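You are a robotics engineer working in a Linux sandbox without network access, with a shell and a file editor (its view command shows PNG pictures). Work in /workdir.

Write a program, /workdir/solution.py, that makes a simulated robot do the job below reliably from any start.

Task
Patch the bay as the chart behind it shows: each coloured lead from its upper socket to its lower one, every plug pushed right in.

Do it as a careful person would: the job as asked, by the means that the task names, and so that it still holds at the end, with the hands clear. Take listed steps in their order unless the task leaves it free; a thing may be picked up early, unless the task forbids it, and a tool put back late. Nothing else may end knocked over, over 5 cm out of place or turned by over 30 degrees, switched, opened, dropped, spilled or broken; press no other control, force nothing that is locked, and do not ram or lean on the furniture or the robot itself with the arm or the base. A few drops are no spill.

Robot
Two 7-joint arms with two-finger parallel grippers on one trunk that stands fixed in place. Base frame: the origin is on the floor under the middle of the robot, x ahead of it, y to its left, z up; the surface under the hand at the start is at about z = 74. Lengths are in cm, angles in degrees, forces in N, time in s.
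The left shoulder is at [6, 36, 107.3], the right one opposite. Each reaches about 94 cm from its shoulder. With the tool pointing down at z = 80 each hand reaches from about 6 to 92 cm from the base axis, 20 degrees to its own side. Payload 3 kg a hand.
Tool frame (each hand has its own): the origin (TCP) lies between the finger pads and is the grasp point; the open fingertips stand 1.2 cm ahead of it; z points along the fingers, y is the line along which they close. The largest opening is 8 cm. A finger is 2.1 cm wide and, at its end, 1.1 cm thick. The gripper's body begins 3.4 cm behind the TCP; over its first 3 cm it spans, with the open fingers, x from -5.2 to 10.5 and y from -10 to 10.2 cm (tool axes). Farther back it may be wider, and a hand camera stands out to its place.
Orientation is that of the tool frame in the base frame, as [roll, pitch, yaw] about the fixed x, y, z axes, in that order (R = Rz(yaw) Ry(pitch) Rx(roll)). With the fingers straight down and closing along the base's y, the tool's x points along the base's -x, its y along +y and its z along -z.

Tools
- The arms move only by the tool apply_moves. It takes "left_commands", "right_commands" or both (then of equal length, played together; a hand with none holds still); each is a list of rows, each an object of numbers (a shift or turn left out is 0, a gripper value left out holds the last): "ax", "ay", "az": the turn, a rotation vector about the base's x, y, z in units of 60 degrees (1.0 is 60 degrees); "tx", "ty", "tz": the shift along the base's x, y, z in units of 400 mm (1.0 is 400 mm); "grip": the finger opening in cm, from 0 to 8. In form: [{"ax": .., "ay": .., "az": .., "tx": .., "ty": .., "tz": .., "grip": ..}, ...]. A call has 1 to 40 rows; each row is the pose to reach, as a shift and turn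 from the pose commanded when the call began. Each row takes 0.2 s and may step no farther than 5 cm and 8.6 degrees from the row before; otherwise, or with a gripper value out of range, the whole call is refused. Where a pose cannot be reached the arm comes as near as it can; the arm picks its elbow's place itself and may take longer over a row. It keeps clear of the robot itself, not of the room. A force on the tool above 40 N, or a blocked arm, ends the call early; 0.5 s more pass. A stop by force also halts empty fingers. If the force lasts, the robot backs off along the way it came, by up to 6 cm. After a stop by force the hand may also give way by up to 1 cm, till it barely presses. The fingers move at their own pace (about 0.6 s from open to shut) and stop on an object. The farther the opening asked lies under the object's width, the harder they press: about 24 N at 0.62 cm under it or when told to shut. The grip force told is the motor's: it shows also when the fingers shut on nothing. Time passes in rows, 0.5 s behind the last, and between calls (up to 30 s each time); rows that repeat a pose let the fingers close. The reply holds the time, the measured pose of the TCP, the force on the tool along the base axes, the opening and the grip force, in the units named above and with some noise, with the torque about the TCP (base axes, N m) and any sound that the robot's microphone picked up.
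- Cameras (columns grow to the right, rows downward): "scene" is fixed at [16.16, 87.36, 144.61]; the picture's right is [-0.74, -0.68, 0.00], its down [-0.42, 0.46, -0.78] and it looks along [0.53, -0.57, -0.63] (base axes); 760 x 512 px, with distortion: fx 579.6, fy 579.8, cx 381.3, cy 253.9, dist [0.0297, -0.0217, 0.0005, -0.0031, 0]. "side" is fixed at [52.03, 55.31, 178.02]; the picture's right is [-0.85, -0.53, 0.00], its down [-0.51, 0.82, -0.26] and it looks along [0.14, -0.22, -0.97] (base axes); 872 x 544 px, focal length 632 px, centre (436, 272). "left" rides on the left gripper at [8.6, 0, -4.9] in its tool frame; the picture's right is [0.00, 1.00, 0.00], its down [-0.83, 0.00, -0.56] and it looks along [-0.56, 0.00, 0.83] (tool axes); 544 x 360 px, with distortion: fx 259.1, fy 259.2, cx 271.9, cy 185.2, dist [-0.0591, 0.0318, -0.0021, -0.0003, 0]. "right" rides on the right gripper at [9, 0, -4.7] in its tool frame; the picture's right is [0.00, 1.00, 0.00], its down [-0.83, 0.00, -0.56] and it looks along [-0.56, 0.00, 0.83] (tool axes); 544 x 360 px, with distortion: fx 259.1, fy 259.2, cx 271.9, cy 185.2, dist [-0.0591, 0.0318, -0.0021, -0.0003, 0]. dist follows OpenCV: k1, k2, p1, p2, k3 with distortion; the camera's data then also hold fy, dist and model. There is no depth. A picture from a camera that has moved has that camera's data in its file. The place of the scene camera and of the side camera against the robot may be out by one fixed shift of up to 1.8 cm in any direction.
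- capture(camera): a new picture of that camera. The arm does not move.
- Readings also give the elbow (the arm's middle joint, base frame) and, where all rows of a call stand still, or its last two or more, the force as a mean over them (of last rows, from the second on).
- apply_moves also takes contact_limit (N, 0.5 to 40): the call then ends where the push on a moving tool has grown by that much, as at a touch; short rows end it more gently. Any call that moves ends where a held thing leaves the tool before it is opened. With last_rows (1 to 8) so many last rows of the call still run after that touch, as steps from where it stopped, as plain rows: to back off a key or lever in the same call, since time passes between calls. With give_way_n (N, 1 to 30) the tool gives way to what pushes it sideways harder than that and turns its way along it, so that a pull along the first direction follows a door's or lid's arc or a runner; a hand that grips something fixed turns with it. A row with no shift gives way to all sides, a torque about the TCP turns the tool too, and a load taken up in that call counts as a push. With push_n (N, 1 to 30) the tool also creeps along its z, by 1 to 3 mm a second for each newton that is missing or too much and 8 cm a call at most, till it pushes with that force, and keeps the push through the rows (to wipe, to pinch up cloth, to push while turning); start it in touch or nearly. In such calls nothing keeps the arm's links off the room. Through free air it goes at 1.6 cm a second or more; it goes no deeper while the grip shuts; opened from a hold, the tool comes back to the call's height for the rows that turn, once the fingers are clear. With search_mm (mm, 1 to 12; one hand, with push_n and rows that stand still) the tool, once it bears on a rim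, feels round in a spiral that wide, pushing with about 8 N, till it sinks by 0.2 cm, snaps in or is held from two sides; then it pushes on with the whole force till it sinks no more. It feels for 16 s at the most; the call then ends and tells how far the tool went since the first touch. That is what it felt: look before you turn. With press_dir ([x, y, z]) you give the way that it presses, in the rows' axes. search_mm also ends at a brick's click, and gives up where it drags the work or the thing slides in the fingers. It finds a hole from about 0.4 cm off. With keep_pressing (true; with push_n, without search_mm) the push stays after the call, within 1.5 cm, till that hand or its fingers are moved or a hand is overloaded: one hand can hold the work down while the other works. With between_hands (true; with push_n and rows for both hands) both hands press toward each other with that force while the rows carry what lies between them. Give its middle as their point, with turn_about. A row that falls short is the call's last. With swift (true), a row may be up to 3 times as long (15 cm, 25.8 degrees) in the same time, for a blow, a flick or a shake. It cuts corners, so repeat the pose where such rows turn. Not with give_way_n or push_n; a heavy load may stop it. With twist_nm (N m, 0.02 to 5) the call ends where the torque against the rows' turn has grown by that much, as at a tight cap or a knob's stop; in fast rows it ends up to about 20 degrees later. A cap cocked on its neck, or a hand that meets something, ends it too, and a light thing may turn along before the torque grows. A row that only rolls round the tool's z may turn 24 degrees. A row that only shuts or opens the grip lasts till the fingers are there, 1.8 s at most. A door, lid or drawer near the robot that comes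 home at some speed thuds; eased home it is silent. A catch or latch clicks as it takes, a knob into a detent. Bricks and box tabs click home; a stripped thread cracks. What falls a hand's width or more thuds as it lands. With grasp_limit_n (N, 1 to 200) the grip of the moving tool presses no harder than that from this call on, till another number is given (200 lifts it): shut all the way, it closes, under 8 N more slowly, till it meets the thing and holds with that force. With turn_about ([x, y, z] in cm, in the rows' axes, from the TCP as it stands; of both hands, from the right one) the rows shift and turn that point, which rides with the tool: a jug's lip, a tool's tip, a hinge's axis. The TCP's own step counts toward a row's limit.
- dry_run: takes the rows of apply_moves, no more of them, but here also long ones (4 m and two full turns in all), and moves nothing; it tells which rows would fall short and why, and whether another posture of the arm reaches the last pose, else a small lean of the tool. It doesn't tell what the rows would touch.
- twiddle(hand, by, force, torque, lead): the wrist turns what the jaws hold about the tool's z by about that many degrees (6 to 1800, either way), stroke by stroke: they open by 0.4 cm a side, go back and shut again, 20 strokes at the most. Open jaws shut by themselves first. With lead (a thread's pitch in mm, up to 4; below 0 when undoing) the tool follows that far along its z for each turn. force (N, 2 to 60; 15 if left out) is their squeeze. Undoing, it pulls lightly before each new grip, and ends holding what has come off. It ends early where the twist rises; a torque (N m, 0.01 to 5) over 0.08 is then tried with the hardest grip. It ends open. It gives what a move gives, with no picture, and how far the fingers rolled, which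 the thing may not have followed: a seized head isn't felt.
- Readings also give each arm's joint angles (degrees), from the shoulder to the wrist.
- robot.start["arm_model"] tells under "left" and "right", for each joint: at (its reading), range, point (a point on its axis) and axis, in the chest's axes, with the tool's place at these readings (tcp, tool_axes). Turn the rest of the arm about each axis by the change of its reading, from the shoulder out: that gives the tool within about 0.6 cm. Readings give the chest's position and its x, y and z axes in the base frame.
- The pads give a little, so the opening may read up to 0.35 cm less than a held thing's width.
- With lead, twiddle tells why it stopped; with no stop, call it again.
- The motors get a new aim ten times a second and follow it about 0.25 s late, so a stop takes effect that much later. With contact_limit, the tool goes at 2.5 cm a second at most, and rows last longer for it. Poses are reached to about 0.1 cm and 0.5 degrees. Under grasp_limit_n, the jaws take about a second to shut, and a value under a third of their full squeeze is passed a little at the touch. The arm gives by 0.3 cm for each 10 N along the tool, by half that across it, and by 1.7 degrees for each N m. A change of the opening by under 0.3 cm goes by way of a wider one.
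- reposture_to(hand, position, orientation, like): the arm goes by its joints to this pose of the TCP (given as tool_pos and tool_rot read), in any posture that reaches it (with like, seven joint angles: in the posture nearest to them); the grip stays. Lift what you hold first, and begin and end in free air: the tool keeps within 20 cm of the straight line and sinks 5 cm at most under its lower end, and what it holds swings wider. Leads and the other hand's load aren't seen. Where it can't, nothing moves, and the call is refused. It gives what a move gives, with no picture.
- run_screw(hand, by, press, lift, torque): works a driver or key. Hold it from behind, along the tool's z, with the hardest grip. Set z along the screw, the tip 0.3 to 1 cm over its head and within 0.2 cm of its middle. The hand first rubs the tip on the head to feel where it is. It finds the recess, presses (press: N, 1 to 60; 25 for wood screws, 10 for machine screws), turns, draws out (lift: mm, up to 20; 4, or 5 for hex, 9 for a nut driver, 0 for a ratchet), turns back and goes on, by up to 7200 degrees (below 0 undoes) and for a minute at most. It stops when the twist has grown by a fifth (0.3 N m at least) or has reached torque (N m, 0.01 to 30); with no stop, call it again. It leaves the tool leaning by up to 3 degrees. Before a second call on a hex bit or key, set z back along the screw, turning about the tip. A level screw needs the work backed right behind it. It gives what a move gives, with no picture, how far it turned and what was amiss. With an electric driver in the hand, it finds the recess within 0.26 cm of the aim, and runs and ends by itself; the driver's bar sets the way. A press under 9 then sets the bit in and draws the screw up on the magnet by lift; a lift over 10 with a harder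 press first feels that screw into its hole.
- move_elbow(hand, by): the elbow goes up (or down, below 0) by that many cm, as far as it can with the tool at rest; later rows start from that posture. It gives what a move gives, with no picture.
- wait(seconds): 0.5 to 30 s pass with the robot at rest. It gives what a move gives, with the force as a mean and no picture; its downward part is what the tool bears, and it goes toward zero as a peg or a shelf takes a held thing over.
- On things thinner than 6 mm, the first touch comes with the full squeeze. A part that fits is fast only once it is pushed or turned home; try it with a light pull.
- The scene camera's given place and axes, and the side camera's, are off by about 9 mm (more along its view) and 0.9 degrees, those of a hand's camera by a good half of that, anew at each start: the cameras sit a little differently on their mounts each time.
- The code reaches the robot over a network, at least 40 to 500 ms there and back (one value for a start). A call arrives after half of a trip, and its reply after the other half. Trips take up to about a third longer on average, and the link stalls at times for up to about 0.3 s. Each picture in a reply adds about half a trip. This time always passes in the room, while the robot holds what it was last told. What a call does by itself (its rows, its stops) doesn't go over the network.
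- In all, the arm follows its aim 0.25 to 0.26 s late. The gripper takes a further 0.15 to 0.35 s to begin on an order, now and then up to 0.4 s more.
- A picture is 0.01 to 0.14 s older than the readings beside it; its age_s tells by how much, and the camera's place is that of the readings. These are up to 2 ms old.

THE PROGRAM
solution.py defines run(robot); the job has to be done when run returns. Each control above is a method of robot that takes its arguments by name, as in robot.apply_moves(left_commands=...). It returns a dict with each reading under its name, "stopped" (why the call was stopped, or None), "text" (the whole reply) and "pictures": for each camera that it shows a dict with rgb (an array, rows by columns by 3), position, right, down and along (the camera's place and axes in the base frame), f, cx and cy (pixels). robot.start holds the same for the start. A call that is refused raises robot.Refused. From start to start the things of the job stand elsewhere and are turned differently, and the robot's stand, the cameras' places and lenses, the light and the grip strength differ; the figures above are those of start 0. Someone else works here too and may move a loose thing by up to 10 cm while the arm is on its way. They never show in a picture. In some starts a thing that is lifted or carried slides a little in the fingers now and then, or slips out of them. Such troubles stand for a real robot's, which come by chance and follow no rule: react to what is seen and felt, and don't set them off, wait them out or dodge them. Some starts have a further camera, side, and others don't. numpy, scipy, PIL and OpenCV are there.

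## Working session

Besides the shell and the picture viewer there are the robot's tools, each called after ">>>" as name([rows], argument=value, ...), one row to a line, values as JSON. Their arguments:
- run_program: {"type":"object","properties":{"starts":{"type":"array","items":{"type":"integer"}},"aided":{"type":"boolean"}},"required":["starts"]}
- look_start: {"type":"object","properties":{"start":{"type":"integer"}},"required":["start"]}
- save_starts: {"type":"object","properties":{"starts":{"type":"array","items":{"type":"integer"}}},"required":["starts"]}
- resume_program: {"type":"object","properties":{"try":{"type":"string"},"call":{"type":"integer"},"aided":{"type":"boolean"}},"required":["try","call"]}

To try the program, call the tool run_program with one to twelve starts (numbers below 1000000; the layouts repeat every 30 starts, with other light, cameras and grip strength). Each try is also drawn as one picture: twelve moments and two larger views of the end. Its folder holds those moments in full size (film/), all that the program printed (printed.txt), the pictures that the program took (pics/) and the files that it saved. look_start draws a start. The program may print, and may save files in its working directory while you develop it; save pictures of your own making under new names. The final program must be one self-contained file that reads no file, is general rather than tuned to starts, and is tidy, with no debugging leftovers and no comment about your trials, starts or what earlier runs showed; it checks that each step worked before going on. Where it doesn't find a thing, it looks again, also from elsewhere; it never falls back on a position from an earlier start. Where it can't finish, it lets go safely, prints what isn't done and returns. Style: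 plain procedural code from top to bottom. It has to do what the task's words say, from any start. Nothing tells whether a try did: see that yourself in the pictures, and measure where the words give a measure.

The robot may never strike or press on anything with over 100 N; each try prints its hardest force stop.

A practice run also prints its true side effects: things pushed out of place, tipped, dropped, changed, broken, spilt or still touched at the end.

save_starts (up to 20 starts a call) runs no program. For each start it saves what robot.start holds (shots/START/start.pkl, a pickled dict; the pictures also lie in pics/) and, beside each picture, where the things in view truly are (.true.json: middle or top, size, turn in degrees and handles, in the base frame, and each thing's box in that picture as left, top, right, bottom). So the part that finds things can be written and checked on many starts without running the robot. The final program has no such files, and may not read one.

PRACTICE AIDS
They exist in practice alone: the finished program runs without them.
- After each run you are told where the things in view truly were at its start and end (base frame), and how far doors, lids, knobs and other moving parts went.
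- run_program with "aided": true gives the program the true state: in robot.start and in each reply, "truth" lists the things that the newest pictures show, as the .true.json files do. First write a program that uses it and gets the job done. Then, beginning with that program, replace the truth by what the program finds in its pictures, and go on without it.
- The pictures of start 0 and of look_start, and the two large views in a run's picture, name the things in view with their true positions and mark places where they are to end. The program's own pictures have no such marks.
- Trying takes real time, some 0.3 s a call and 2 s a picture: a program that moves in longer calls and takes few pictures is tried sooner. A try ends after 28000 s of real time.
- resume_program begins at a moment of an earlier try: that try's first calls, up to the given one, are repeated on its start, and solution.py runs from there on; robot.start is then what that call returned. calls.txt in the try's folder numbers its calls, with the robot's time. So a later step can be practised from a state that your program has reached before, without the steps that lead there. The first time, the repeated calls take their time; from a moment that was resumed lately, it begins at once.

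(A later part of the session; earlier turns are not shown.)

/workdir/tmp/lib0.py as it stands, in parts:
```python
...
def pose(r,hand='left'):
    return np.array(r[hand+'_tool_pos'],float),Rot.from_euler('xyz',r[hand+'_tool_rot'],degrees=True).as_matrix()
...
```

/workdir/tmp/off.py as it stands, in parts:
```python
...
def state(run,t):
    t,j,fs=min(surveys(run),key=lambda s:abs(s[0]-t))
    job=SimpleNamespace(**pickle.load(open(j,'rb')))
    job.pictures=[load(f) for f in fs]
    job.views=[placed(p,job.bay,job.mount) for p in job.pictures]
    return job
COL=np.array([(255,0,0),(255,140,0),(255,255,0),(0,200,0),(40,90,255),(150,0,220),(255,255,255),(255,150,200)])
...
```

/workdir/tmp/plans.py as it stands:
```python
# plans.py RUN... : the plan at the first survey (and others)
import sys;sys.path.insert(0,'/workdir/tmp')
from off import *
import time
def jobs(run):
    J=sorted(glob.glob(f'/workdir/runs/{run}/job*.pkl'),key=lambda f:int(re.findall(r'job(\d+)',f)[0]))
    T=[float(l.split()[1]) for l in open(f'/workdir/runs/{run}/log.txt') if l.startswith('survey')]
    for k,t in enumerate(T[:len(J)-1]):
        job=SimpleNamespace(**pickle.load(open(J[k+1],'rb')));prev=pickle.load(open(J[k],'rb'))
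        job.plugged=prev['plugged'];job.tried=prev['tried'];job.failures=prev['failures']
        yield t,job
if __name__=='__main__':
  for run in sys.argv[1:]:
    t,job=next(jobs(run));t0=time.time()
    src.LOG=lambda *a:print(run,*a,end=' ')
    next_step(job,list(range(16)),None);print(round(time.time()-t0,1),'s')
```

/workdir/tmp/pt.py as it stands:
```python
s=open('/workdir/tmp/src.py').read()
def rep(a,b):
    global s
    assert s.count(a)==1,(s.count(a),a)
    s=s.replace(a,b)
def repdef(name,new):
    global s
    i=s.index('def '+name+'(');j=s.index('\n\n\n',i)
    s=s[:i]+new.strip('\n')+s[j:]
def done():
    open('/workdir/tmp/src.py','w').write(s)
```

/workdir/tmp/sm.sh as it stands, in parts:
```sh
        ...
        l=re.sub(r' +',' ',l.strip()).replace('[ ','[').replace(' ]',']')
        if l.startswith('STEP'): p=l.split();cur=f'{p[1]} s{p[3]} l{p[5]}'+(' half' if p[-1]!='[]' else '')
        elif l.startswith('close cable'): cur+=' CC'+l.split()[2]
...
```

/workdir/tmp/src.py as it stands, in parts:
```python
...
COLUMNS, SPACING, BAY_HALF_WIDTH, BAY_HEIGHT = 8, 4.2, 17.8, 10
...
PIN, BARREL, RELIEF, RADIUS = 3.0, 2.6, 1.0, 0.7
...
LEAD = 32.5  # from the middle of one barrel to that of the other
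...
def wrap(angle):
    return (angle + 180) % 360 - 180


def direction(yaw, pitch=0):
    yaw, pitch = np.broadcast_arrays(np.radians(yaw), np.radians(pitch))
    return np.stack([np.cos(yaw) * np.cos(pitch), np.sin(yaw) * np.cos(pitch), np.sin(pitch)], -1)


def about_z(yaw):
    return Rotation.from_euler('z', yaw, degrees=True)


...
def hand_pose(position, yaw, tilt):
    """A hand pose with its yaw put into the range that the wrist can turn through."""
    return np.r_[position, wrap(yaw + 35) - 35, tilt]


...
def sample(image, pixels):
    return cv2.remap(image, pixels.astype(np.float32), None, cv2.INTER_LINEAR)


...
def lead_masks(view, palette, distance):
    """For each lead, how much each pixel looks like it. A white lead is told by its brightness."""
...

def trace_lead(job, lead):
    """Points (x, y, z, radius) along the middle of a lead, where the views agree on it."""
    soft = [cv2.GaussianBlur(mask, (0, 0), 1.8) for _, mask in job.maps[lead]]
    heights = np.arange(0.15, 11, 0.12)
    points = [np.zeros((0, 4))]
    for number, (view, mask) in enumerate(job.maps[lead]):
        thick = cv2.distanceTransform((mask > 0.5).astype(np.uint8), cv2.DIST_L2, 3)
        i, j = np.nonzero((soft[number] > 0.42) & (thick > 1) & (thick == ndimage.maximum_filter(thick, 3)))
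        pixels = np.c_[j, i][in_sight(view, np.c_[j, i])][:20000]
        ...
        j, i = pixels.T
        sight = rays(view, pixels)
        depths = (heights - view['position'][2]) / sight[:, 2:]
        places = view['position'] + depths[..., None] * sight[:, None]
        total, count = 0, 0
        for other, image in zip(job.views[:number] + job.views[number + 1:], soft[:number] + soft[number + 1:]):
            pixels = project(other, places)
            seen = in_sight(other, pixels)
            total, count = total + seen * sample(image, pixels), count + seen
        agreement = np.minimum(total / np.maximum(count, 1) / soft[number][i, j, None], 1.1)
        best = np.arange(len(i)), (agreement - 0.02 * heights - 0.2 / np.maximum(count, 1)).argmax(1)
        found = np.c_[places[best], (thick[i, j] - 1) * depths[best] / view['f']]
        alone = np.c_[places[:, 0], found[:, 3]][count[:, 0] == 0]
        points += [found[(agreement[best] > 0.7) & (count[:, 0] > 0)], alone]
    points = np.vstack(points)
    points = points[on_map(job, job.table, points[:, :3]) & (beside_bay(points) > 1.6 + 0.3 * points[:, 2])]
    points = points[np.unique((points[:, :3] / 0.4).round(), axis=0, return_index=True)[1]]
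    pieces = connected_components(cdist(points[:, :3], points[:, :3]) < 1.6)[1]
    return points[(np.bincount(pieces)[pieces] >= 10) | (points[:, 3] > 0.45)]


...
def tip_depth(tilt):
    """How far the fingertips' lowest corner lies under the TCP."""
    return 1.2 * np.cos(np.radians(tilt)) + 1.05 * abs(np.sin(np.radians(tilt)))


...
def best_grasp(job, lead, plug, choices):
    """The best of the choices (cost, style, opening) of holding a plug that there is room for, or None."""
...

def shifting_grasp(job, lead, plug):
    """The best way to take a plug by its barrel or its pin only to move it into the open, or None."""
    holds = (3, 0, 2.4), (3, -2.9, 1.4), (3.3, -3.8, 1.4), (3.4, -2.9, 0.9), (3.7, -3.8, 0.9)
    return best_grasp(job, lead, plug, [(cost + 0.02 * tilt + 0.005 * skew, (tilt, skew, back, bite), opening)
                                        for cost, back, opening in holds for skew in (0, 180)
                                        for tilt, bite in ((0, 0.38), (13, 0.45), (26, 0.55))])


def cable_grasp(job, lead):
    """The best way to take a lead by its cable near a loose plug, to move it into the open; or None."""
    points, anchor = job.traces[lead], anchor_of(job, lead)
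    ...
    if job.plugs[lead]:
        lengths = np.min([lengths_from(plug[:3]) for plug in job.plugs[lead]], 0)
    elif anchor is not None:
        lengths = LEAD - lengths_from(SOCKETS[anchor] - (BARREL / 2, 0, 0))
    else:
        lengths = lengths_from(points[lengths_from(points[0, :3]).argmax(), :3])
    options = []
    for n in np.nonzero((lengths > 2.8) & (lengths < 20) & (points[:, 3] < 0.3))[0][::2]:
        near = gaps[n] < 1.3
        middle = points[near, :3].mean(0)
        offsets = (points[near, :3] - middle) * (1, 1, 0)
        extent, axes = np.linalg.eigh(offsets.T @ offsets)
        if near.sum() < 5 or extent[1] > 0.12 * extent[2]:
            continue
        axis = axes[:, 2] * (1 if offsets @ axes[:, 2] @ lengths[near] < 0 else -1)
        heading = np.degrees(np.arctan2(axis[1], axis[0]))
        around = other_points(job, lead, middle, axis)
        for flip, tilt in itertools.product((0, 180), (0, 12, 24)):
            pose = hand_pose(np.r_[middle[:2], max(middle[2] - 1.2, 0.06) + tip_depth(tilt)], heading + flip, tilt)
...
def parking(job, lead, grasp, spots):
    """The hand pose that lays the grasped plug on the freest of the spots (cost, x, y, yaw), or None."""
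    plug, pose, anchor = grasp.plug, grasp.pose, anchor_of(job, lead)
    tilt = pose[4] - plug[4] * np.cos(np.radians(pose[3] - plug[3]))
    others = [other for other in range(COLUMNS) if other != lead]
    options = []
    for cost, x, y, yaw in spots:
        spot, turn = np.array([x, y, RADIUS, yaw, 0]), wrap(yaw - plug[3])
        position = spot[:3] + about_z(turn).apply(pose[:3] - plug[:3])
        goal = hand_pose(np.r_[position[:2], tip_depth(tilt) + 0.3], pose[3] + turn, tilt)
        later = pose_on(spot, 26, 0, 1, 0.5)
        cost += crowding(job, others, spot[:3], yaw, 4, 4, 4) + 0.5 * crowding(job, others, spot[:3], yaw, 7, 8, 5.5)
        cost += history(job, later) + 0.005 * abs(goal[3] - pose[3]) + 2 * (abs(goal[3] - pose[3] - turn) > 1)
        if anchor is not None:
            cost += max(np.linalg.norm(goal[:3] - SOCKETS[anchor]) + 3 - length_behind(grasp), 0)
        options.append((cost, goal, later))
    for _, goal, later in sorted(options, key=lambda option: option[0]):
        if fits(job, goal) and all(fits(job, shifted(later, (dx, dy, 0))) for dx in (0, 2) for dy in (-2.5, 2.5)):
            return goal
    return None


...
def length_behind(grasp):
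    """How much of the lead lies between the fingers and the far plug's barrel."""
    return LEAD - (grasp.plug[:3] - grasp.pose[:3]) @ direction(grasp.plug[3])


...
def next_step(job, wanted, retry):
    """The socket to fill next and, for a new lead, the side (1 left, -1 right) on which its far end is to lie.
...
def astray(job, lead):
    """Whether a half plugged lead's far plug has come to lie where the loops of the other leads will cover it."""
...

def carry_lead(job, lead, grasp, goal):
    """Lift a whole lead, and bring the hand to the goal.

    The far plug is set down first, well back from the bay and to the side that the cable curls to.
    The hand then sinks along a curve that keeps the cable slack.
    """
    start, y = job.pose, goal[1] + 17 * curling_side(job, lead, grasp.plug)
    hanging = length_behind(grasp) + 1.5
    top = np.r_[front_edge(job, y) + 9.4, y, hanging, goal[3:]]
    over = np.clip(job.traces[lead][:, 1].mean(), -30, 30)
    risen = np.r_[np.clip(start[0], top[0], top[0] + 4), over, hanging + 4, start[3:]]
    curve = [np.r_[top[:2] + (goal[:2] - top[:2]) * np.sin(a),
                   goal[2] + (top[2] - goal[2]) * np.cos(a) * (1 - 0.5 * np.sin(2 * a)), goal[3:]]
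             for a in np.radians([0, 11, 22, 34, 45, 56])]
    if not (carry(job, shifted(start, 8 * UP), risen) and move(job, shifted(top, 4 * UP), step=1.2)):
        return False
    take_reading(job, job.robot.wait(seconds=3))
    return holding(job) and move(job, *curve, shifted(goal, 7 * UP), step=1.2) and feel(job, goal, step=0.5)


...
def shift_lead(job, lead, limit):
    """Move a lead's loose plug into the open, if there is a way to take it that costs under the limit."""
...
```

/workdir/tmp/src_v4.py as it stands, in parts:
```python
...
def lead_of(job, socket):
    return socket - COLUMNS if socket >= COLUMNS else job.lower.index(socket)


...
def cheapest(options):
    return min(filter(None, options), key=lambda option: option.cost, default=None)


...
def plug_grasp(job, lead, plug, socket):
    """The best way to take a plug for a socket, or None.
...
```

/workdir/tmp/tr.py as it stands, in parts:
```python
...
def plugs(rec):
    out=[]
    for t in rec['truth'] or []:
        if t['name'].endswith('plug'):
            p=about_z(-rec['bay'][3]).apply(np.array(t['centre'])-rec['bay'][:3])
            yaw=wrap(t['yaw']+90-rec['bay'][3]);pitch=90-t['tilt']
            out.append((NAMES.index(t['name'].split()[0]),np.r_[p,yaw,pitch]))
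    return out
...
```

```bash
cd /workdir/tmp; cat > chk.py <<'EOF'
from plans import *
import importlib.util
spec=importlib.util.spec_from_file_location('old','/workdir/tmp/src_v4.py');old=importlib.util.module_from_spec(spec);spec.loader.exec_module(old);old.LOG=lambda *a:None
n=[0,0,0];styles={}
for run in sys.argv[1:]:
    steps=[l.split() for l in open(f'/workdir/runs/{run}/log.txt') if l.startswith('STEP')]
    out=[]
    for (t,job),st in zip(jobs(run),steps):
        s=int(st[3]);lead=lead_of(job,s)
        for l in range(8):
            if 8+l not in job.plugged and astray(job,l): out.append(f"{t:.0f}:{'ROYGBVWP'[l]}"+(str(job.plugs[l][0][:3].round()) if job.plugs[l] else '?')+('*' if l==lead else ''))
        g=cheapest(plug_grasp(job,lead,p,s) for p in job.plugs[lead]);o=cheapest(old.plug_grasp(job,lead,p,s) for p in job.plugs[lead])
        n[0]+=1;n[1]+=(not g or g.cost>3);n[2]+=(not o or o.cost>3)
        if g and s>=8 and g.cost<3: styles[g.style[0]]=styles.get(g.style[0],0)+1
    print(run,' '.join(out))
print(n,styles)
EOF
python3 chk.py $(cd ../runs; ls -d 021_* 019_*) | cut -c1-400
```

```text
019_start1 
019_start15 
019_start19 1400:W[-2. -9.  7.]*
019_start2 
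019_start20 1219:P? 1265:P?
019_start21 
019_start26 
019_start3 
019_start4 
019_start5 
019_start6 
019_start7 1043:W[-2.  4.  6.] 1349:W[-1. -4.  6.]*
021_start36 
021_start38 
021_start39 1076:W[-8. -8.  2.] 1159:W[-8. -9.  2.] 1221:W? 1300:W?* 1312:W?* 1325:W?* 1338:W?* 1349:W?* 1386:W?* 1399:W?* 1411:W?* 1432:W?* 1445:W?* 1465:W?* 1479:W?*
021_start40 
021_start41 
021_start42 
021_start43 682:Y[-4. 13.  3.]* 698:Y[-5. 13.  3.]* 716:Y[-4. 13.  3.]* 734:Y[-4. 13.  3.] 804:Y[-5. 12.  1.]* 847:Y[-10.  11.   2.]*
021_start44 812:G?* 860:G?* 873:G?* 920:G[-10.   5.   1.]*
021_start45 
021_start46 
021_start50 
021_start51 
[481, np.int64(112), np.int64(108)] {6: 169, 26: 1}
```

```bash
cd /workdir; ls runs/021_start39/*.pkl | sed 's/.*\///' | tr '\n' ' '; awk '$2>1058 && $2<1068' runs/021_start39/calls.txt; cat tmp/build.py; sed -i 's/elif l.startswith(.REFUSED.)/elif l.startswith("plan"): cur+=""\n        elif l.startswith("REFUSED")/' tmp/sm.sh; sed -i "s/cur=f'{p\[1\]} s{p\[3\]} l{p\[5\]}'+/cur=f'{p[1]} s{p[3]} '+'ROYGBVWP'[int(p[5])]+({'1':'l','-1':'r'}.get(p[7],'') if p[6]=='side' else '')+(' STRAY'+p[9] if p[6]=='side' and p[9]!='[]' else '')+/" tmp/sm.sh; grep -n STEP tmp/sm.sh
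```

```text
job021.pkl job105.pkl job1063.pkl job1146.pkl job1209.pkl job1287.pkl job1300.pkl job1312.pkl job1325.pkl job1337.pkl job1374.pkl job1386.pkl job1398.pkl job1419.pkl job1432.pkl job1452.pkl job1464.pkl job1490.pkl job196.pkl job283.pkl job360.pkl job432.pkl job519.pkl job602.pkl job694.pkl job772.pkl job840.pkl job908.pkl job995.pkl truth.pkl 469 1058.5 s apply_moves
470 1059.3 s apply_moves
471 1061.9 s apply_moves
472 1063.2 s apply_moves
473 1065.2 s apply_moves
474 1067.7 s apply_moves
475 1067.8 s capture
import sys,pickle,zlib,base64
s=open('/workdir/tmp/src.py').read()
if sys.argv[1:]==['final']:
    s=''.join(l for l in s.splitlines(True) if '#DBG' not in l)
elif sys.argv[1:]:
    s+='import zlib,base64\nSTATE=zlib.decompress(base64.b64decode(%r))\n'%base64.b64encode(zlib.compress(open('/workdir/'+sys.argv[1],'rb').read()))
open('/workdir/solution.py','w').write(s)
9:        if l.startswith('STEP'): p=l.split();cur=f'{p[1]} s{p[3]} '+'ROYGBVWP'[int(p[5])]+({'1':'l','-1':'r'}.get(p[7],'') if p[6]=='side' else '')+(' STRAY'+p[9] if p[6]=='side' and p[9]!='[]' else '')+(' half' if p[-1]!='[]' else '')
```

```bash
cd /workdir; python3 tmp/build.py runs/021_start39/job1063.pkl; python3 -c "import solution"
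```

```text
(no output)
```

>>> resume_program(try="021_start39", call=472)

```text
start 39: the program ran to its end; ended at 1988 s after 479 calls; force stops 3, the hardest at 40 N; side effects: none; picture: runs/022_start39/film.png
truly, at the start (base frame, cm): red patch lead middle [70.5, 58.6, 74.3]; red plug middle [79.8, 61.3, 74.7], turned -87.0 degrees; red plug middle [80.1, 57.0, 74.7], turned -87.0 degrees; orange patch lead middle [67.0, 13.9, 74.3]; orange plug middle [76.5, 16.0, 74.7], turned -90.0 degrees; orange plug middle [76.5, 11.7, 74.7], turned -90.0 degrees; yellow patch lead middle [67.1, 39.7, 74.3]; yellow plug middle [76.5, 41.8, 74.7], turned -90.0 degrees; yellow plug middle [76.5, 37.5, 74.7], turned -90.0 degrees; green patch lead middle [67.1, 22.4, 74.3]; green plug middle [76.5, 24.6, 74.7], turned -90.0 degrees; green plug middle [76.5, 20.3, 74.7], turned -90.0 degrees; blue patch lead middle [70.5, 73.2, 74.3]; blue plug middle [80.1, 71.6, 74.7], turned -113.0 degrees; blue plug middle [78.4, 67.6, 74.7], turned -113.0 degrees; purple patch lead middle [72.7, 3.1, 74.3]
truly, at the end (base frame, cm): red patch lead middle [75.6, 46.2, 77.8]; red plug middle [83.9, 42.1, 76.8], turned -93.0 degrees; red plug middle [84.6, 50.4, 81.0], turned -93.0 degrees; orange patch lead middle [75.9, 48.3, 77.1]; orange plug middle [84.3, 46.3, 81.0], turned -93.0 degrees; orange plug middle [84.6, 50.4, 76.8], turned -93.0 degrees; yellow patch lead middle [75.0, 41.1, 77.1]; yellow plug middle [84.1, 42.1, 81.0], turned -93.0 degrees; yellow plug middle [83.9, 37.9, 76.8], turned -93.0 degrees; green patch lead middle [76.1, 41.9, 76.9]; green plug middle [83.9, 37.9, 81.0], turned -93.0 degrees; green plug middle [84.3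, 46.3, 76.8], turned -93.0 degrees; blue patch lead middle [70.5, 73.2, 74.3]; blue plug middle [80.1, 71.6, 74.7], turned -113.0 degrees; blue plug middle [78.4, 67.6, 74.7], turned -113.0 degrees; purple patch lead middle [72.7, 3.1, 74.3]
[2, 4, 5, 6, 7, 12, 13, 14, 15]
```

```bash
cd /workdir; bash tmp/sm.sh 022_start39 | cut -c1-220; grep -E "survey|bay " runs/022_start39/log.txt | head -8
```

```text
== 022_start39
1072.8 s1 G half home 0.46 home -0.01s 
1116.5 s0 Ol at(-7,-24,0.7,5,-0) 0.84 STOP@1179.0 d0.34 p1.39 pin(1.39,0.12,-0.06) rock(1.62,-3.4) home 0.98 home -0.06s 
1206.6 s9 O at(-19,28,0.7,99,-0) 0.93 d1.68 pin(1.68,0.04,0.01) home -0.07s 
1273.8 s8 R at(-21,-8,1.0,-112,-2) 0.89 STOP@1316.1 d0.15 p0.2 SEARCH pin(1.37,0.09,0.2) rock(1.72,2.9) home -0.08s 
1344.0 s10 Y at(-16,15,0.7,85,-1) 0.93 STOP@1380.2 d0.31 p0.87 pin(0.87,0.03,-0.07) rock(1.24,-3.) rock(1.32,-5.9) rock(1.41,-8.8) rock(1.55,-0.1) home 0.96 home -0.08s 
1412.0 s2 R half home 0.4 home 0.42   <<<<<
1456.1 s2 R half home 0.38 home 0.25   <<<<<
1504.3 s2 R half home 0.37 home 0.25   <<<<<
1548.8 s2 R half home 0.37 home 0.31   <<<<<
1594.6 s2 R half home 0.29 home 0.28   <<<<<
1638.8 s2 R half home 0.31 home 0.23   <<<<<
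1682.2 s2 R half home 0.33 home 0.28   <<<<<
1727.6 s2 R half home 0.24 home 0.25   <<<<<
1773.7 s2 R half home 0.22 home 0.19   <<<<<
1823.3 s2 R half home 0.29 home 0.27   <<<<<
1870.2 s2 R half home 0.38 home 0.18   <<<<<
1915.2 s2 R half home 0.35 home 0.32   <<<<<
1962.1 s7 Wl at(-8,-7,0.7,-1,-1) -0.07   <<<<<
   bay [ 0.88  0.4   0.   -3.  ] 0.93
survey 1072.8 unseen [] emptied {0, 4, 5, 7, 8, 9, 10, 12} [148, 242, 176, 129, 150, 184, 96, 145]
   bay [0.04 0.04 0.   0.  ] 0.94
survey 1116.5 unseen [] emptied set() [160, 249, 165, 127, 157, 174, 95, 150]
   bay [ 0.04  0.04  0.   -0.15] 0.92
survey 1206.6 unseen [] emptied set() [150, 226, 148, 131, 155, 170, 102, 140]
   bay [ 0.07  0.04  0.   -0.15] 0.94
survey 1273.8 unseen [] emptied set() [156, 207, 161, 130, 160, 182, 103, 164]
```

View /workdir/runs/022_start39/film.png

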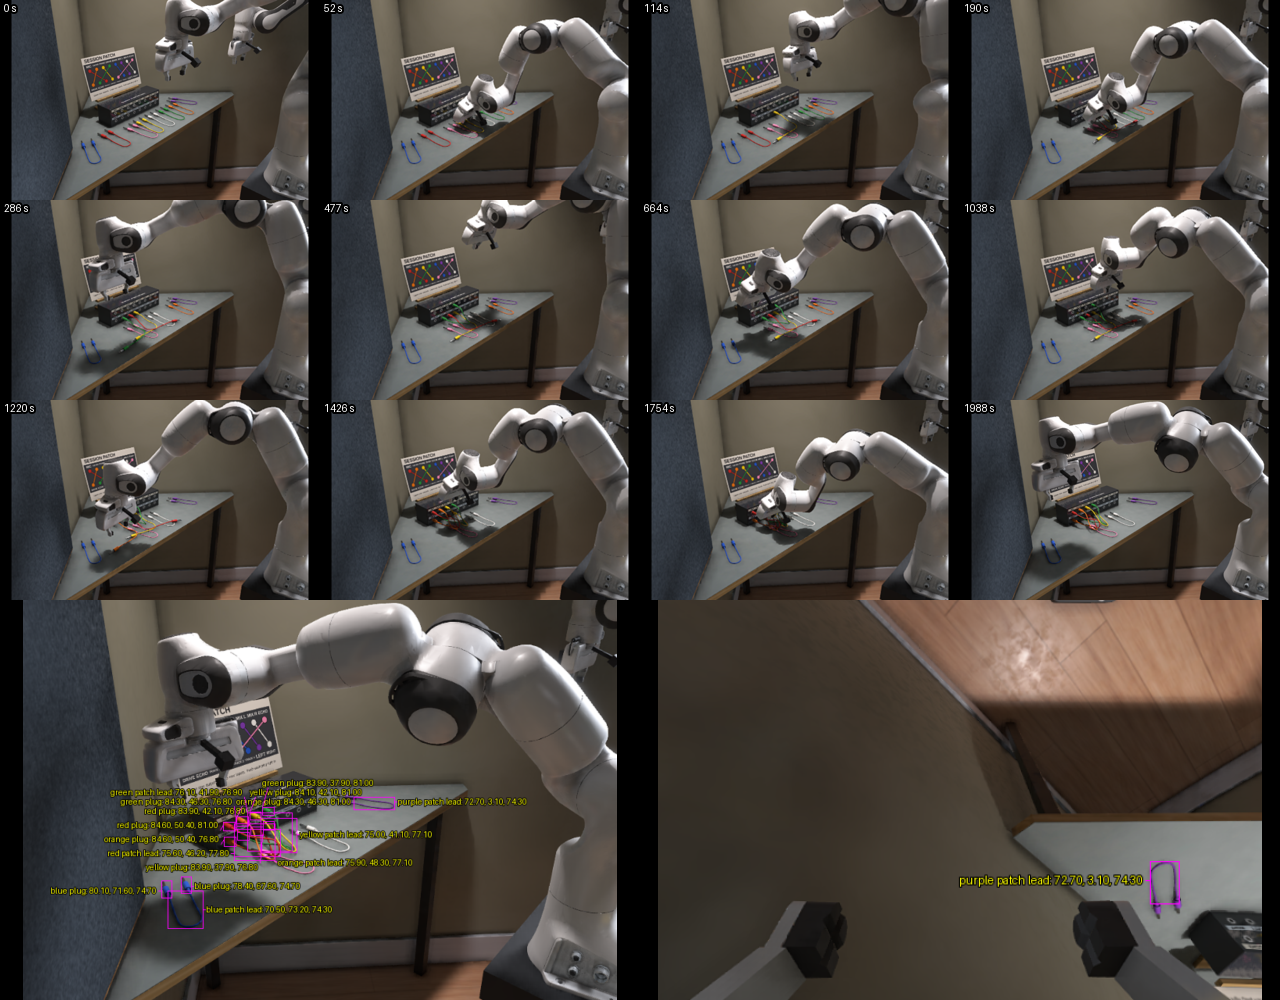

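```bash
cd /workdir/tmp; cat > dec.py <<'EOF'
# dec.py RUN:t:lead ... : shift decisions on a saved survey, with stubbed motion
from plans import *
def stub(name):
    def f(job,*poses,**k):
        print('    ',name,*[p.round(1) for p in poses if isinstance(p,np.ndarray)]);job.pose=poses[-1];return True
    return f
for n in 'carry','feel','carry_lead': setattr(src,n,stub(n))
def take(job,lead,g): job.pose=g.pose;return True
src.take_plug=src.take_cable=take
for spec in sys.argv[1:]:
    run,t0,lead=spec.split(':');lead=int(lead)
    t,job=min(jobs(run),key=lambda a:abs(a[0]-float(t0)))
    print('==',run,t,'ROYGBVWP'[lead],[p.round(1) for p in job.plugs[lead]])
    src.LOG=lambda *a:print('  ',re.sub(r'\s+',' ',re.sub(r'array|np.float64|namespace','',' '.join(map(str,a)))))
    shift_lead(job,lead,99)
EOF
python3 dec.py 021_start39:1076:6 021_start39:1159:6 021_start39:1221:6 021_start39:1300:6 021_start43:682:2 021_start44:812:3 021_start44:920:3 021_start51:549:3 021_start51:1298:1 | cut -c1-260
```

```text
== 021_start39 1076.0 W [array([  -7.9,   -7.6,    2.1, -119.5,  -26.6])]
    shift (cost=(28.342113637752128), pose=([-7.63, -2.2 , 5.45, 1.24, 0. ]), opening=1.8, style=None, plug=([ 2.58, -1.98, 5.45, 1.24, 0. ]), middle=([-7.63, -2.2 , 5.45]))
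     carry [-7.6 -2.2  6.5  1.2  0. ] [-16.2  -7.4   8.5   1.2   0. ]
== 021_start39 1159.2 W [array([  -7.8,   -8.9,    2.2, -122. ,  -26.4])]
    shift (cost=(27.05828039385478), pose=([-8.34, -3.9 , 5.05, 0.09, 0. ]), opening=1.8, style=None, plug=([ 2.45, -3.88, 5.05, 0.09, 0. ]), middle=([-8.34, -3.9 , 5.05]))
     carry [-8.3 -3.9  6.   0.1  0. ] [-16.1  -8.4   8.    0.1   0. ]
== 021_start39 1221.3 W []
    shift (cost=(29.056979273173944), pose=([-7.73, -3.37, 5.52, 8.45, 0. ]), opening=1.8, style=None, plug=([ -16.92, -4.73, 5.52, -171.55, 0. ]), middle=([-7.73, -3.37, 5.52]))
== 021_start39 1300.5 W []
    shift (cost=(25.26952264051113), pose=([-7.39, -3.3 , 5.84, 9.11, 12. ]), opening=1.8, style=None, plug=([ -14.46, -4.43, 5.65, -170.89, 0. ]), middle=([-7.39, -3.3 , 5.65]))
    park [ -14.46 -4.43 5.65 -170.89 0. ] [-18.01 -21.64 1.69 80. 12. ] False
     carry [-7.4 -3.3  7.   9.1 12. ] [-18.3 -23.1   7.   80.   12. ] [-18.3 -23.1   4.7  80.   12. ]
     feel [-18.  -21.6   1.7  80.   12. ]
== 021_start43 681.6 Y [array([ -4.5,  13.2,   2.8, -32.1,  -2.4])]
    shift (cost=(13.284073671616618), pose=([-14.06, 9.49, 3.11, 51.87, 0. ]), opening=1.8, style=None, plug=([-4.02, 22.28, 3.11, 51.87, 0. ]), middle=([-14.06, 9.49, 3.11]))
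     carry [-14.1   9.5   4.1  51.9   0. ] [-11.5   3.    6.1  51.9   0. ]
== 021_start44 811.5 G []
    shift (cost=(9.326455791347204), pose=([-12.48, 4.63, 3.51, -37.2 , 12. ]), opening=1.8, style=None, plug=([-23.5 , 12.99, 3.32, 142.8 , 0. ]), middle=([-12.48, 4.63, 3.32]))
     carry [-12.5   4.6   4.5 -37.2  12. ] [-10.2  -0.9   6.5 -37.2  12. ]
== 021_start44 920.5 G [array([-9.9,  4.6,  1.2, 59.8, 14.2])]
    shift (cost=(13.86020828178083), pose=([-12.93, 1.5 , 1.26, 74.28, 0. ]), opening=1.8, style=None, plug=([-11.36, 7.09, 1.21, 74.28, 0. ]), middle=([-12.93, 1.5 , 1.21]))
     carry [-12.9   1.5   2.3  74.3   0. ] [-15.1  -6.2   4.3  74.3   0. ]
    park [-11.36 7.09 1.21 74.28 0. ] [-18.49 18.79 1.5 100. 0. ] False
     carry [-15.1  -6.2   7.   74.3   0. ] [-18.8  20.3   7.  100.    0. ] [-18.8  20.3   4.5 100.    0. ]
     feel [-18.5  18.8   1.5 100.    0. ]
== 021_start51 549.2 G [array([-20.2,  -4.3,   0.7, -97.2,  -0.2])]
    shift (cost=(4.427641867861671), pose=([-20.09, -3. , 3.73, 76.94, 0. ]), opening=1.8, style=None, plug=([-18.81, 2.5 , 3.73, 76.94, 0. ]), middle=([-20.09, -3. , 3.73]))
    park [-18.81 2.5 3.73 76.94 0. ] [-20.27 18.95 1.5 100. 0. ] False
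     carry [-20.1  -3.    7.   76.9   0. ] [-20.5  20.4   7.  100.    0. ] [-20.5  20.4   4.5 100.    0. ]
     feel [-20.3  18.9   1.5 100.    0. ]
== 021_start51 1298.9 O [array([ -6.9, -21.4,   0.7, -50.1,  -0.2]), array([ -5.6, -19.4,   0.9, -22.5,   6.4])]
    shift (cost=(5.02000625800407), pose=([-13.49, -16.58, 1.26, -19.2 , 0. ]), opening=1.8, style=None, plug=([ -5.37, -19.4 , 0.25, -19.2 , 0. ]), middle=([-13.49, -16.58, 0.25]))
    park [ -5.37 -19.4 0.25 -19.2 0. ] [-17.6 -22. 1.5 0. 0. ] True
     carry_lead [-16.1 -22.    4.5   0.    0. ]
     feel [-17.6 -22.    1.5   0.    0. ]
```

```bash
cd /workdir/tmp; cat > tz.py <<'EOF'
from off import *
import inspect
code=inspect.getsource(src.trace_lead)
variants={'old':code,
 'cap1':code.replace('1.1)','1.0)'),
 'cap.9':code.replace('1.1)','0.9)'),
 'cap.9p3':code.replace('1.1)','0.9)').replace('0.02 * heights','0.03 * heights'),
 'min':code.replace('total + seen * sample(image, pixels)','total + seen * np.minimum(sample(image, pixels), soft[number][i, j, None])'),
 'minp3':code.replace('total + seen * sample(image, pixels)','total + seen * np.minimum(sample(image, pixels), soft[number][i, j, None])').replace('0.02 * heights','0.03 * heights')}
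F={}
for k,c in variants.items():
    g=dict(vars(src));exec(c,g);F[k]=g['trace_lead']
R={k:np.zeros(5) for k in F};ims=[]
for run,t in [('021_start51',549),('021_start38',700),('021_start41',1000),('021_start45',900),('021_start50',800),('021_start44',812),('021_start43',682),('021_start39',1076)]:
    job=state(run,t)
    masks=[lead_masks(v,job.palette,33) for v in job.views]
    job.maps=[list(zip(job.views,m)) for m in zip(*masks)]
    row=[]
    for k,f in F.items():
        tr=[f(job,l) for l in range(8)]
        for l,p in enumerate(tr):
            if 8+l in job.plugged: R[k][2:4]+=len(p),(p[:,2]>2).sum()
            else:
                q=p[p[:,0]<-14];R[k][:2]+=len(q),(q[:,2]>1.5).sum()
        if k in('old','min','minp3') and run[-2:] in ('51','44','43'):
            im=np.zeros((330,600,3),np.uint8)+40
            for l,p in enumerate(tr):
                for x,y,z,r in p:
                    cv2.circle(im,(int(y*9+300),int((x+25)*9)),1,COL[l][::-1].tolist(),-1);cv2.circle(im,(int(y*9+300),int(325-z*9)),1,COL[l][::-1].tolist(),-1)
            ims.append(im)
for k in R: print(k,R[k])
cv2.imwrite('v.png',np.vstack([np.hstack(ims[i:i+3]) for i in range(0,len(ims),3)]))
EOF
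python3 tz.py
```

```text
old [3302.   90. 2997. 2097.    0.]
cap1 [3336.   51. 3221. 2225.    0.]
cap.9 [3049.   33. 3474. 2335.    0.]
cap.9p3 [3021.   30. 3460. 2319.    0.]
min [3318.   54. 2818. 1998.    0.]
minp3 [3249.   34. 2814. 1981.    0.]
```

View /workdir/tmp/v.png

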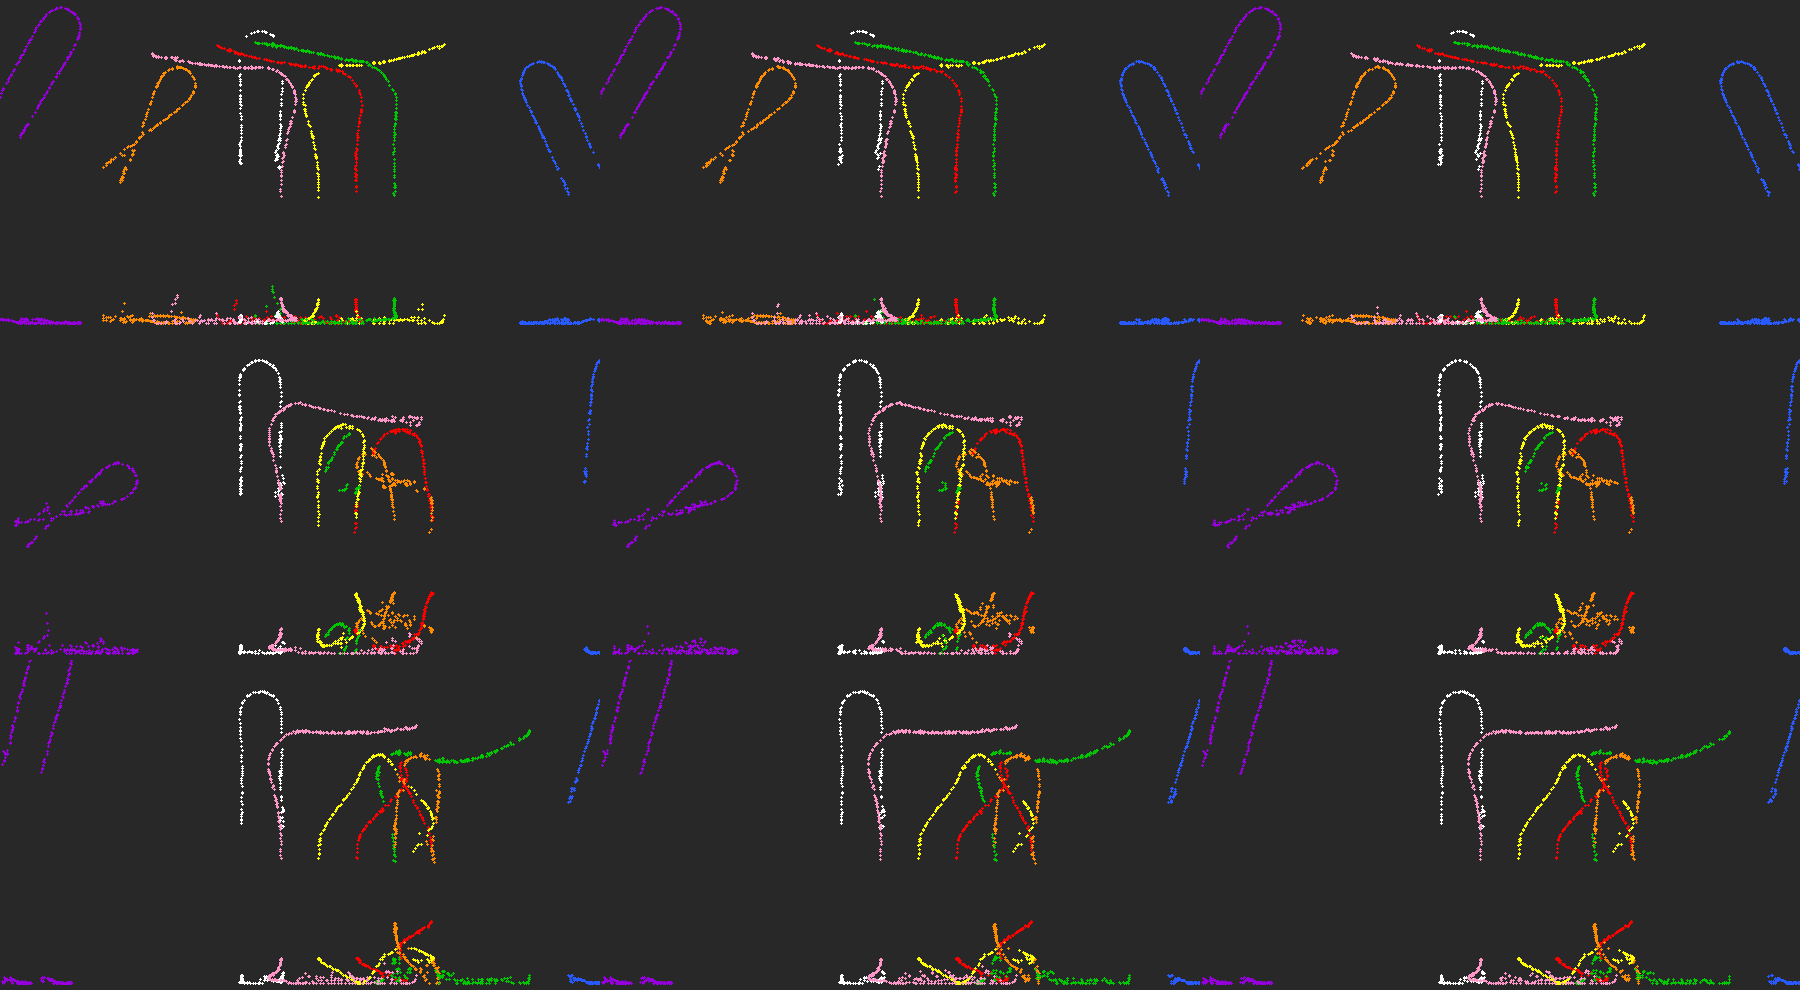

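```bash
cd /workdir/tmp; cat > p2.py <<'EOF'
from pt import *
rep("""            total, count = total + seen * sample(image, pixels), count + seen
        agreement = np.minimum(total / np.maximum(count, 1) / soft[number][i, j, None], 1.1)
        best = np.arange(len(i)), (agreement - 0.02 * heights""",
"""            total = total + seen * np.minimum(sample(image, pixels) / soft[number][i, j, None], 1)
            count = count + seen
        agreement = total / np.maximum(count, 1)
        best = np.arange(len(i)), (agreement - 0.03 * heights""")
rep("(agreement[best] > 0.7)","(agreement[best] > 0.68)")
rep("""        near = gaps[n] < 1.3
        middle = points[near, :3].mean(0)
""","""        near = np.linalg.norm(points[:, :2] - points[n, :2], axis=1) < 1.3
        middle = np.r_[points[near, :2].mean(0), np.median(points[near, 2])]
""")
repdef('shifting_grasp','''
def shifting_grasp(job, lead, plug):
    """The best way to take a plug by its barrel or its pin only to move it into the open, or None."""
    holds = [(3, 0, 0, 2.4), (3, 0, -2.9, 1.4), (3.3, 0, -3.8, 1.4), (3.4, 0, -2.9, 0.9), (3.7, 0, -3.8, 0.9)]
    for side in (-1, 1):
        holds += [(3.8, 25 * side, 0, 3.2), (3.8, 25 * side, -3.3, 2.2), (4.5, 45 * side, -3.8, 3)]
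    return best_grasp(job, lead, plug, [(cost + 0.02 * tilt + 0.005 * flip, (tilt, skew + flip, back, bite), opening)
                                        for cost, skew, back, opening in holds for flip in (0, 180)
                                        for tilt, bite in ((0, 0.38), (13, 0.45), (26, 0.55))])
''')
rep("""    others = [other for other in range(COLUMNS) if other != lead]
    options = []
    for cost, x, y, yaw in spots:
        spot, turn = np.array([x, y, RADIUS, yaw, 0]), wrap(yaw - plug[3])
        position = spot[:3] + about_z(turn).apply(pose[:3] - plug[:3])
        goal = hand_pose(np.r_[position[:2], tip_depth(tilt) + 0.3], pose[3] + turn, tilt)
""","""    flip, reach = 180 * (abs(wrap(pose[3] - plug[3])) > 90), LEAD - length_behind(grasp)
    others = [other for other in range(COLUMNS) if other != lead]
    options = []
    for cost, x, y, yaw in spots:
        spot = np.array([x, y, RADIUS, yaw, 0])
        goal = hand_pose(np.r_[x, y, tip_depth(tilt) + 0.3] - reach * direction(yaw), yaw + flip, tilt)
""")
rep("2 * (abs(goal[3] - pose[3] - turn) > 1)","2 * (abs(goal[3] - pose[3]) > 180)")
done()
EOF
python3 p2.py; python3 dec.py 021_start39:1076:6 021_start39:1159:6 021_start43:682:2 021_start44:920:3 021_start51:549:3 021_start51:1298:1 021_start51:1515:0| cut -c1-260
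```

```text
== 021_start39 1076.0 W [array([  -7.9,   -7.6,    2.1, -119.5,  -26.6])]
    shift (cost=(5.3), pose=([ -9.57, -10.44, 1.6 , -144.46, -24.12]), opening=2.2, style=(0, -25, -3.3, 0.38), plug=([ -7.93, -7.55, 2.13, -119.46, -26.61]))
    park [ -7.93 -7.55 2.13 -119.46 -26.61] [ -21.83 -31.97 1.5 -100. 0. ] False
     carry [  -9.6  -10.4    7.  -144.5  -24.1] [ -21.4  -33.4    7.  -100.     0. ] [ -21.4  -33.4    4.5 -100.     0. ]
     feel [ -21.8  -32.     1.5 -100.     0. ]
== 021_start39 1159.2 W [array([  -7.8,   -8.9,    2.2, -122. ,  -26.4])]
    shift (cost=(12.016776047191552), pose=([ -8.01, -9.21, 2.98, -146.95, -23.93]), opening=3.2, style=(0, -25, 0, 0.38), plug=([ -7.82, -8.9 , 2.25, -121.95, -26.41]))
    park [ -7.82 -8.9 2.25 -121.95 -26.41] [ -19.31 -35.06 1.5 -100. 0. ] False
     carry [  -8.    -9.2    7.  -147.   -23.9] [ -18.9  -36.5    7.  -100.     0. ] [ -18.9  -36.5    4.5 -100.     0. ]
     feel [ -19.3  -35.1    1.5 -100.     0. ]
== 021_start43 681.6 Y [array([ -4.5,  13.2,   2.8, -32.1,  -2.4])]
    shift (cost=(8.977194009060614), pose=([-14.24, 8.96, 2.98, 75.06, 12. ]), opening=1.8, style=None, plug=([-9.96, 24.99, 2.79, 75.06, 0. ]), middle=([-14.24, 8.96, 2.79]))
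     carry [-14.2   9.    4.   75.1  12. ] [-11.4  -1.7   6.   75.1  12. ]
== 021_start44 920.5 G [array([-9.9,  4.6,  1.2, 59.8, 14.2])]
    shift (cost=(13.874524869583393), pose=([-12.85, 2.22, 1.9 , 83.46, 12. ]), opening=1.8, style=None, plug=([-12.19, 7.96, 1.71, 83.46, 0. ]), middle=([-12.85, 2.22, 1.71]))
     carry [-12.8   2.2   2.9  83.5  12. ] [-13.9  -6.7   4.9  83.5  12. ]
    park [-12.19 7.96 1.71 83.46 0. ] [-18.5 18.82 1.69 100. 12. ] False
     carry [-13.9  -6.7   7.   83.5  12. ] [-18.8  20.3   7.  100.   12. ] [-18.8  20.3   4.7 100.   12. ]
     feel [-18.5  18.8   1.7 100.   12. ]
== 021_start51 549.2 G [array([-20.2,  -4.3,   0.7, -97.2,  -0.2])]
    shift (cost=(8.725474173324715), pose=([ -15.05, 10.3 , 1.26, -151.35, 0. ]), opening=1.8, style=None, plug=([ -30.08, 2.08, 0.75, -151.35, 0. ]), middle=([-15.05, 10.3 , 0.75]))
     carry [ -15.1   10.3    2.3 -151.4    0. ] [ -12.4   11.7    4.3 -151.4    0. ]
== 021_start51 1298.9 O [array([ -6.9, -21.4,   0.7, -50.1,  -0.2]), array([ -5.6, -19.4,   0.9, -22.5,   6.4])]
    shift (cost=(5.02000625800407), pose=([-13.49, -16.58, 1.26, -19.2 , 0. ]), opening=1.8, style=None, plug=([ -5.37, -19.4 , 0.27, -19.2 , 0. ]), middle=([-13.49, -16.58, 0.27]))
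    park [ -5.37 -19.4 0.27 -19.2 0. ] [-17.6 -22. 1.5 0. 0. ] True
     carry_lead [-16.1 -22.    4.5   0.    0. ]
     feel [-17.6 -22.    1.5   0.    0. ]
== 021_start51 1515.9 R [array([ -14.3,   -6.2,    1. , -104.9,  -11. ])]
    shift (cost=(7.2), pose=([ -15.29, -9.99, 1.46, -104.95, -11.01]), opening=0.9, style=(0, 0, -3.8, 0.38), plug=([ -14.28, -6.24, 1.01, -104.95, -11.01]))
    park [ -14.28 -6.24 1.01 -104.95 -11.01] [ -21.92 -11.53 1.5 -100. 0. ] False
     carry [ -15.3  -10.     7.  -104.9  -11. ] [ -22.2  -13.     7.  -100.     0. ] [ -22.2  -13.     4.5 -100.     0. ]
     feel [ -21.9  -11.5    1.5 -100.     0. ]
```

```bash
cd /workdir; cp tmp/src.py tmp/src_v5.py; python3 tmp/build.py; python3 -m pyflakes solution.py 2>&1 | head; python3 - <<'EOF'
import ast,builtins,sys
src=open('/workdir/solution.py').read()
import symtable
top=symtable.symtable(src,'s','exec');g={s.get_name() for s in top.get_symbols()}
def walk(t):
    for s in t.get_symbols():
        if s.is_global() and s.get_name() not in g and not hasattr(builtins,s.get_name()): print('undefined',t.get_name(),s.get_name())
    for c in t.get_children(): walk(c)
walk(top)
EOF
cd tmp; cat > chk2.py <<'EOF'
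from plans import *
for run in sys.argv[1:]:
    for t,job in jobs(run):
        wanted=[s for s in range(16) if not job.plugged.get(s)]
        if wanted and all(s not in job.plugged for s in wanted): print(next_step(job,wanted,wanted[0] if t>800 else None),end=' ')
    print()
EOF
python3 chk2.py 021_start39 021_start51
```

```text
python3.13: No module named pyflakes
(3, -1) (1, 1) (0, 1) (11, 0) (0, 1) (7, 1) (4, -1) (5, 1) (9, 0) (5, 1) (5, -1) (5, -1) (12, 0) (6, -1) (13, 0) (15, 0) (14, 0) (14, 0) (14, 0) (14, 0) (14, 0) (14, 0) (14, 0) (14, 0) (14, 0) (14, 0) (14, 0) (14, 0) 
(4, 1) (1, -1) (2, 1) (0, -1) (1, 1) (11, 0) (11, 0) (11, 0) (0, 1) (0, 1) (0, 1) (12, 0) (0, 1) (13, 0) (14, 0) (0, 1) (0, 1) (0, 1) (9, 0) (8, 0) (8, 0) 
```

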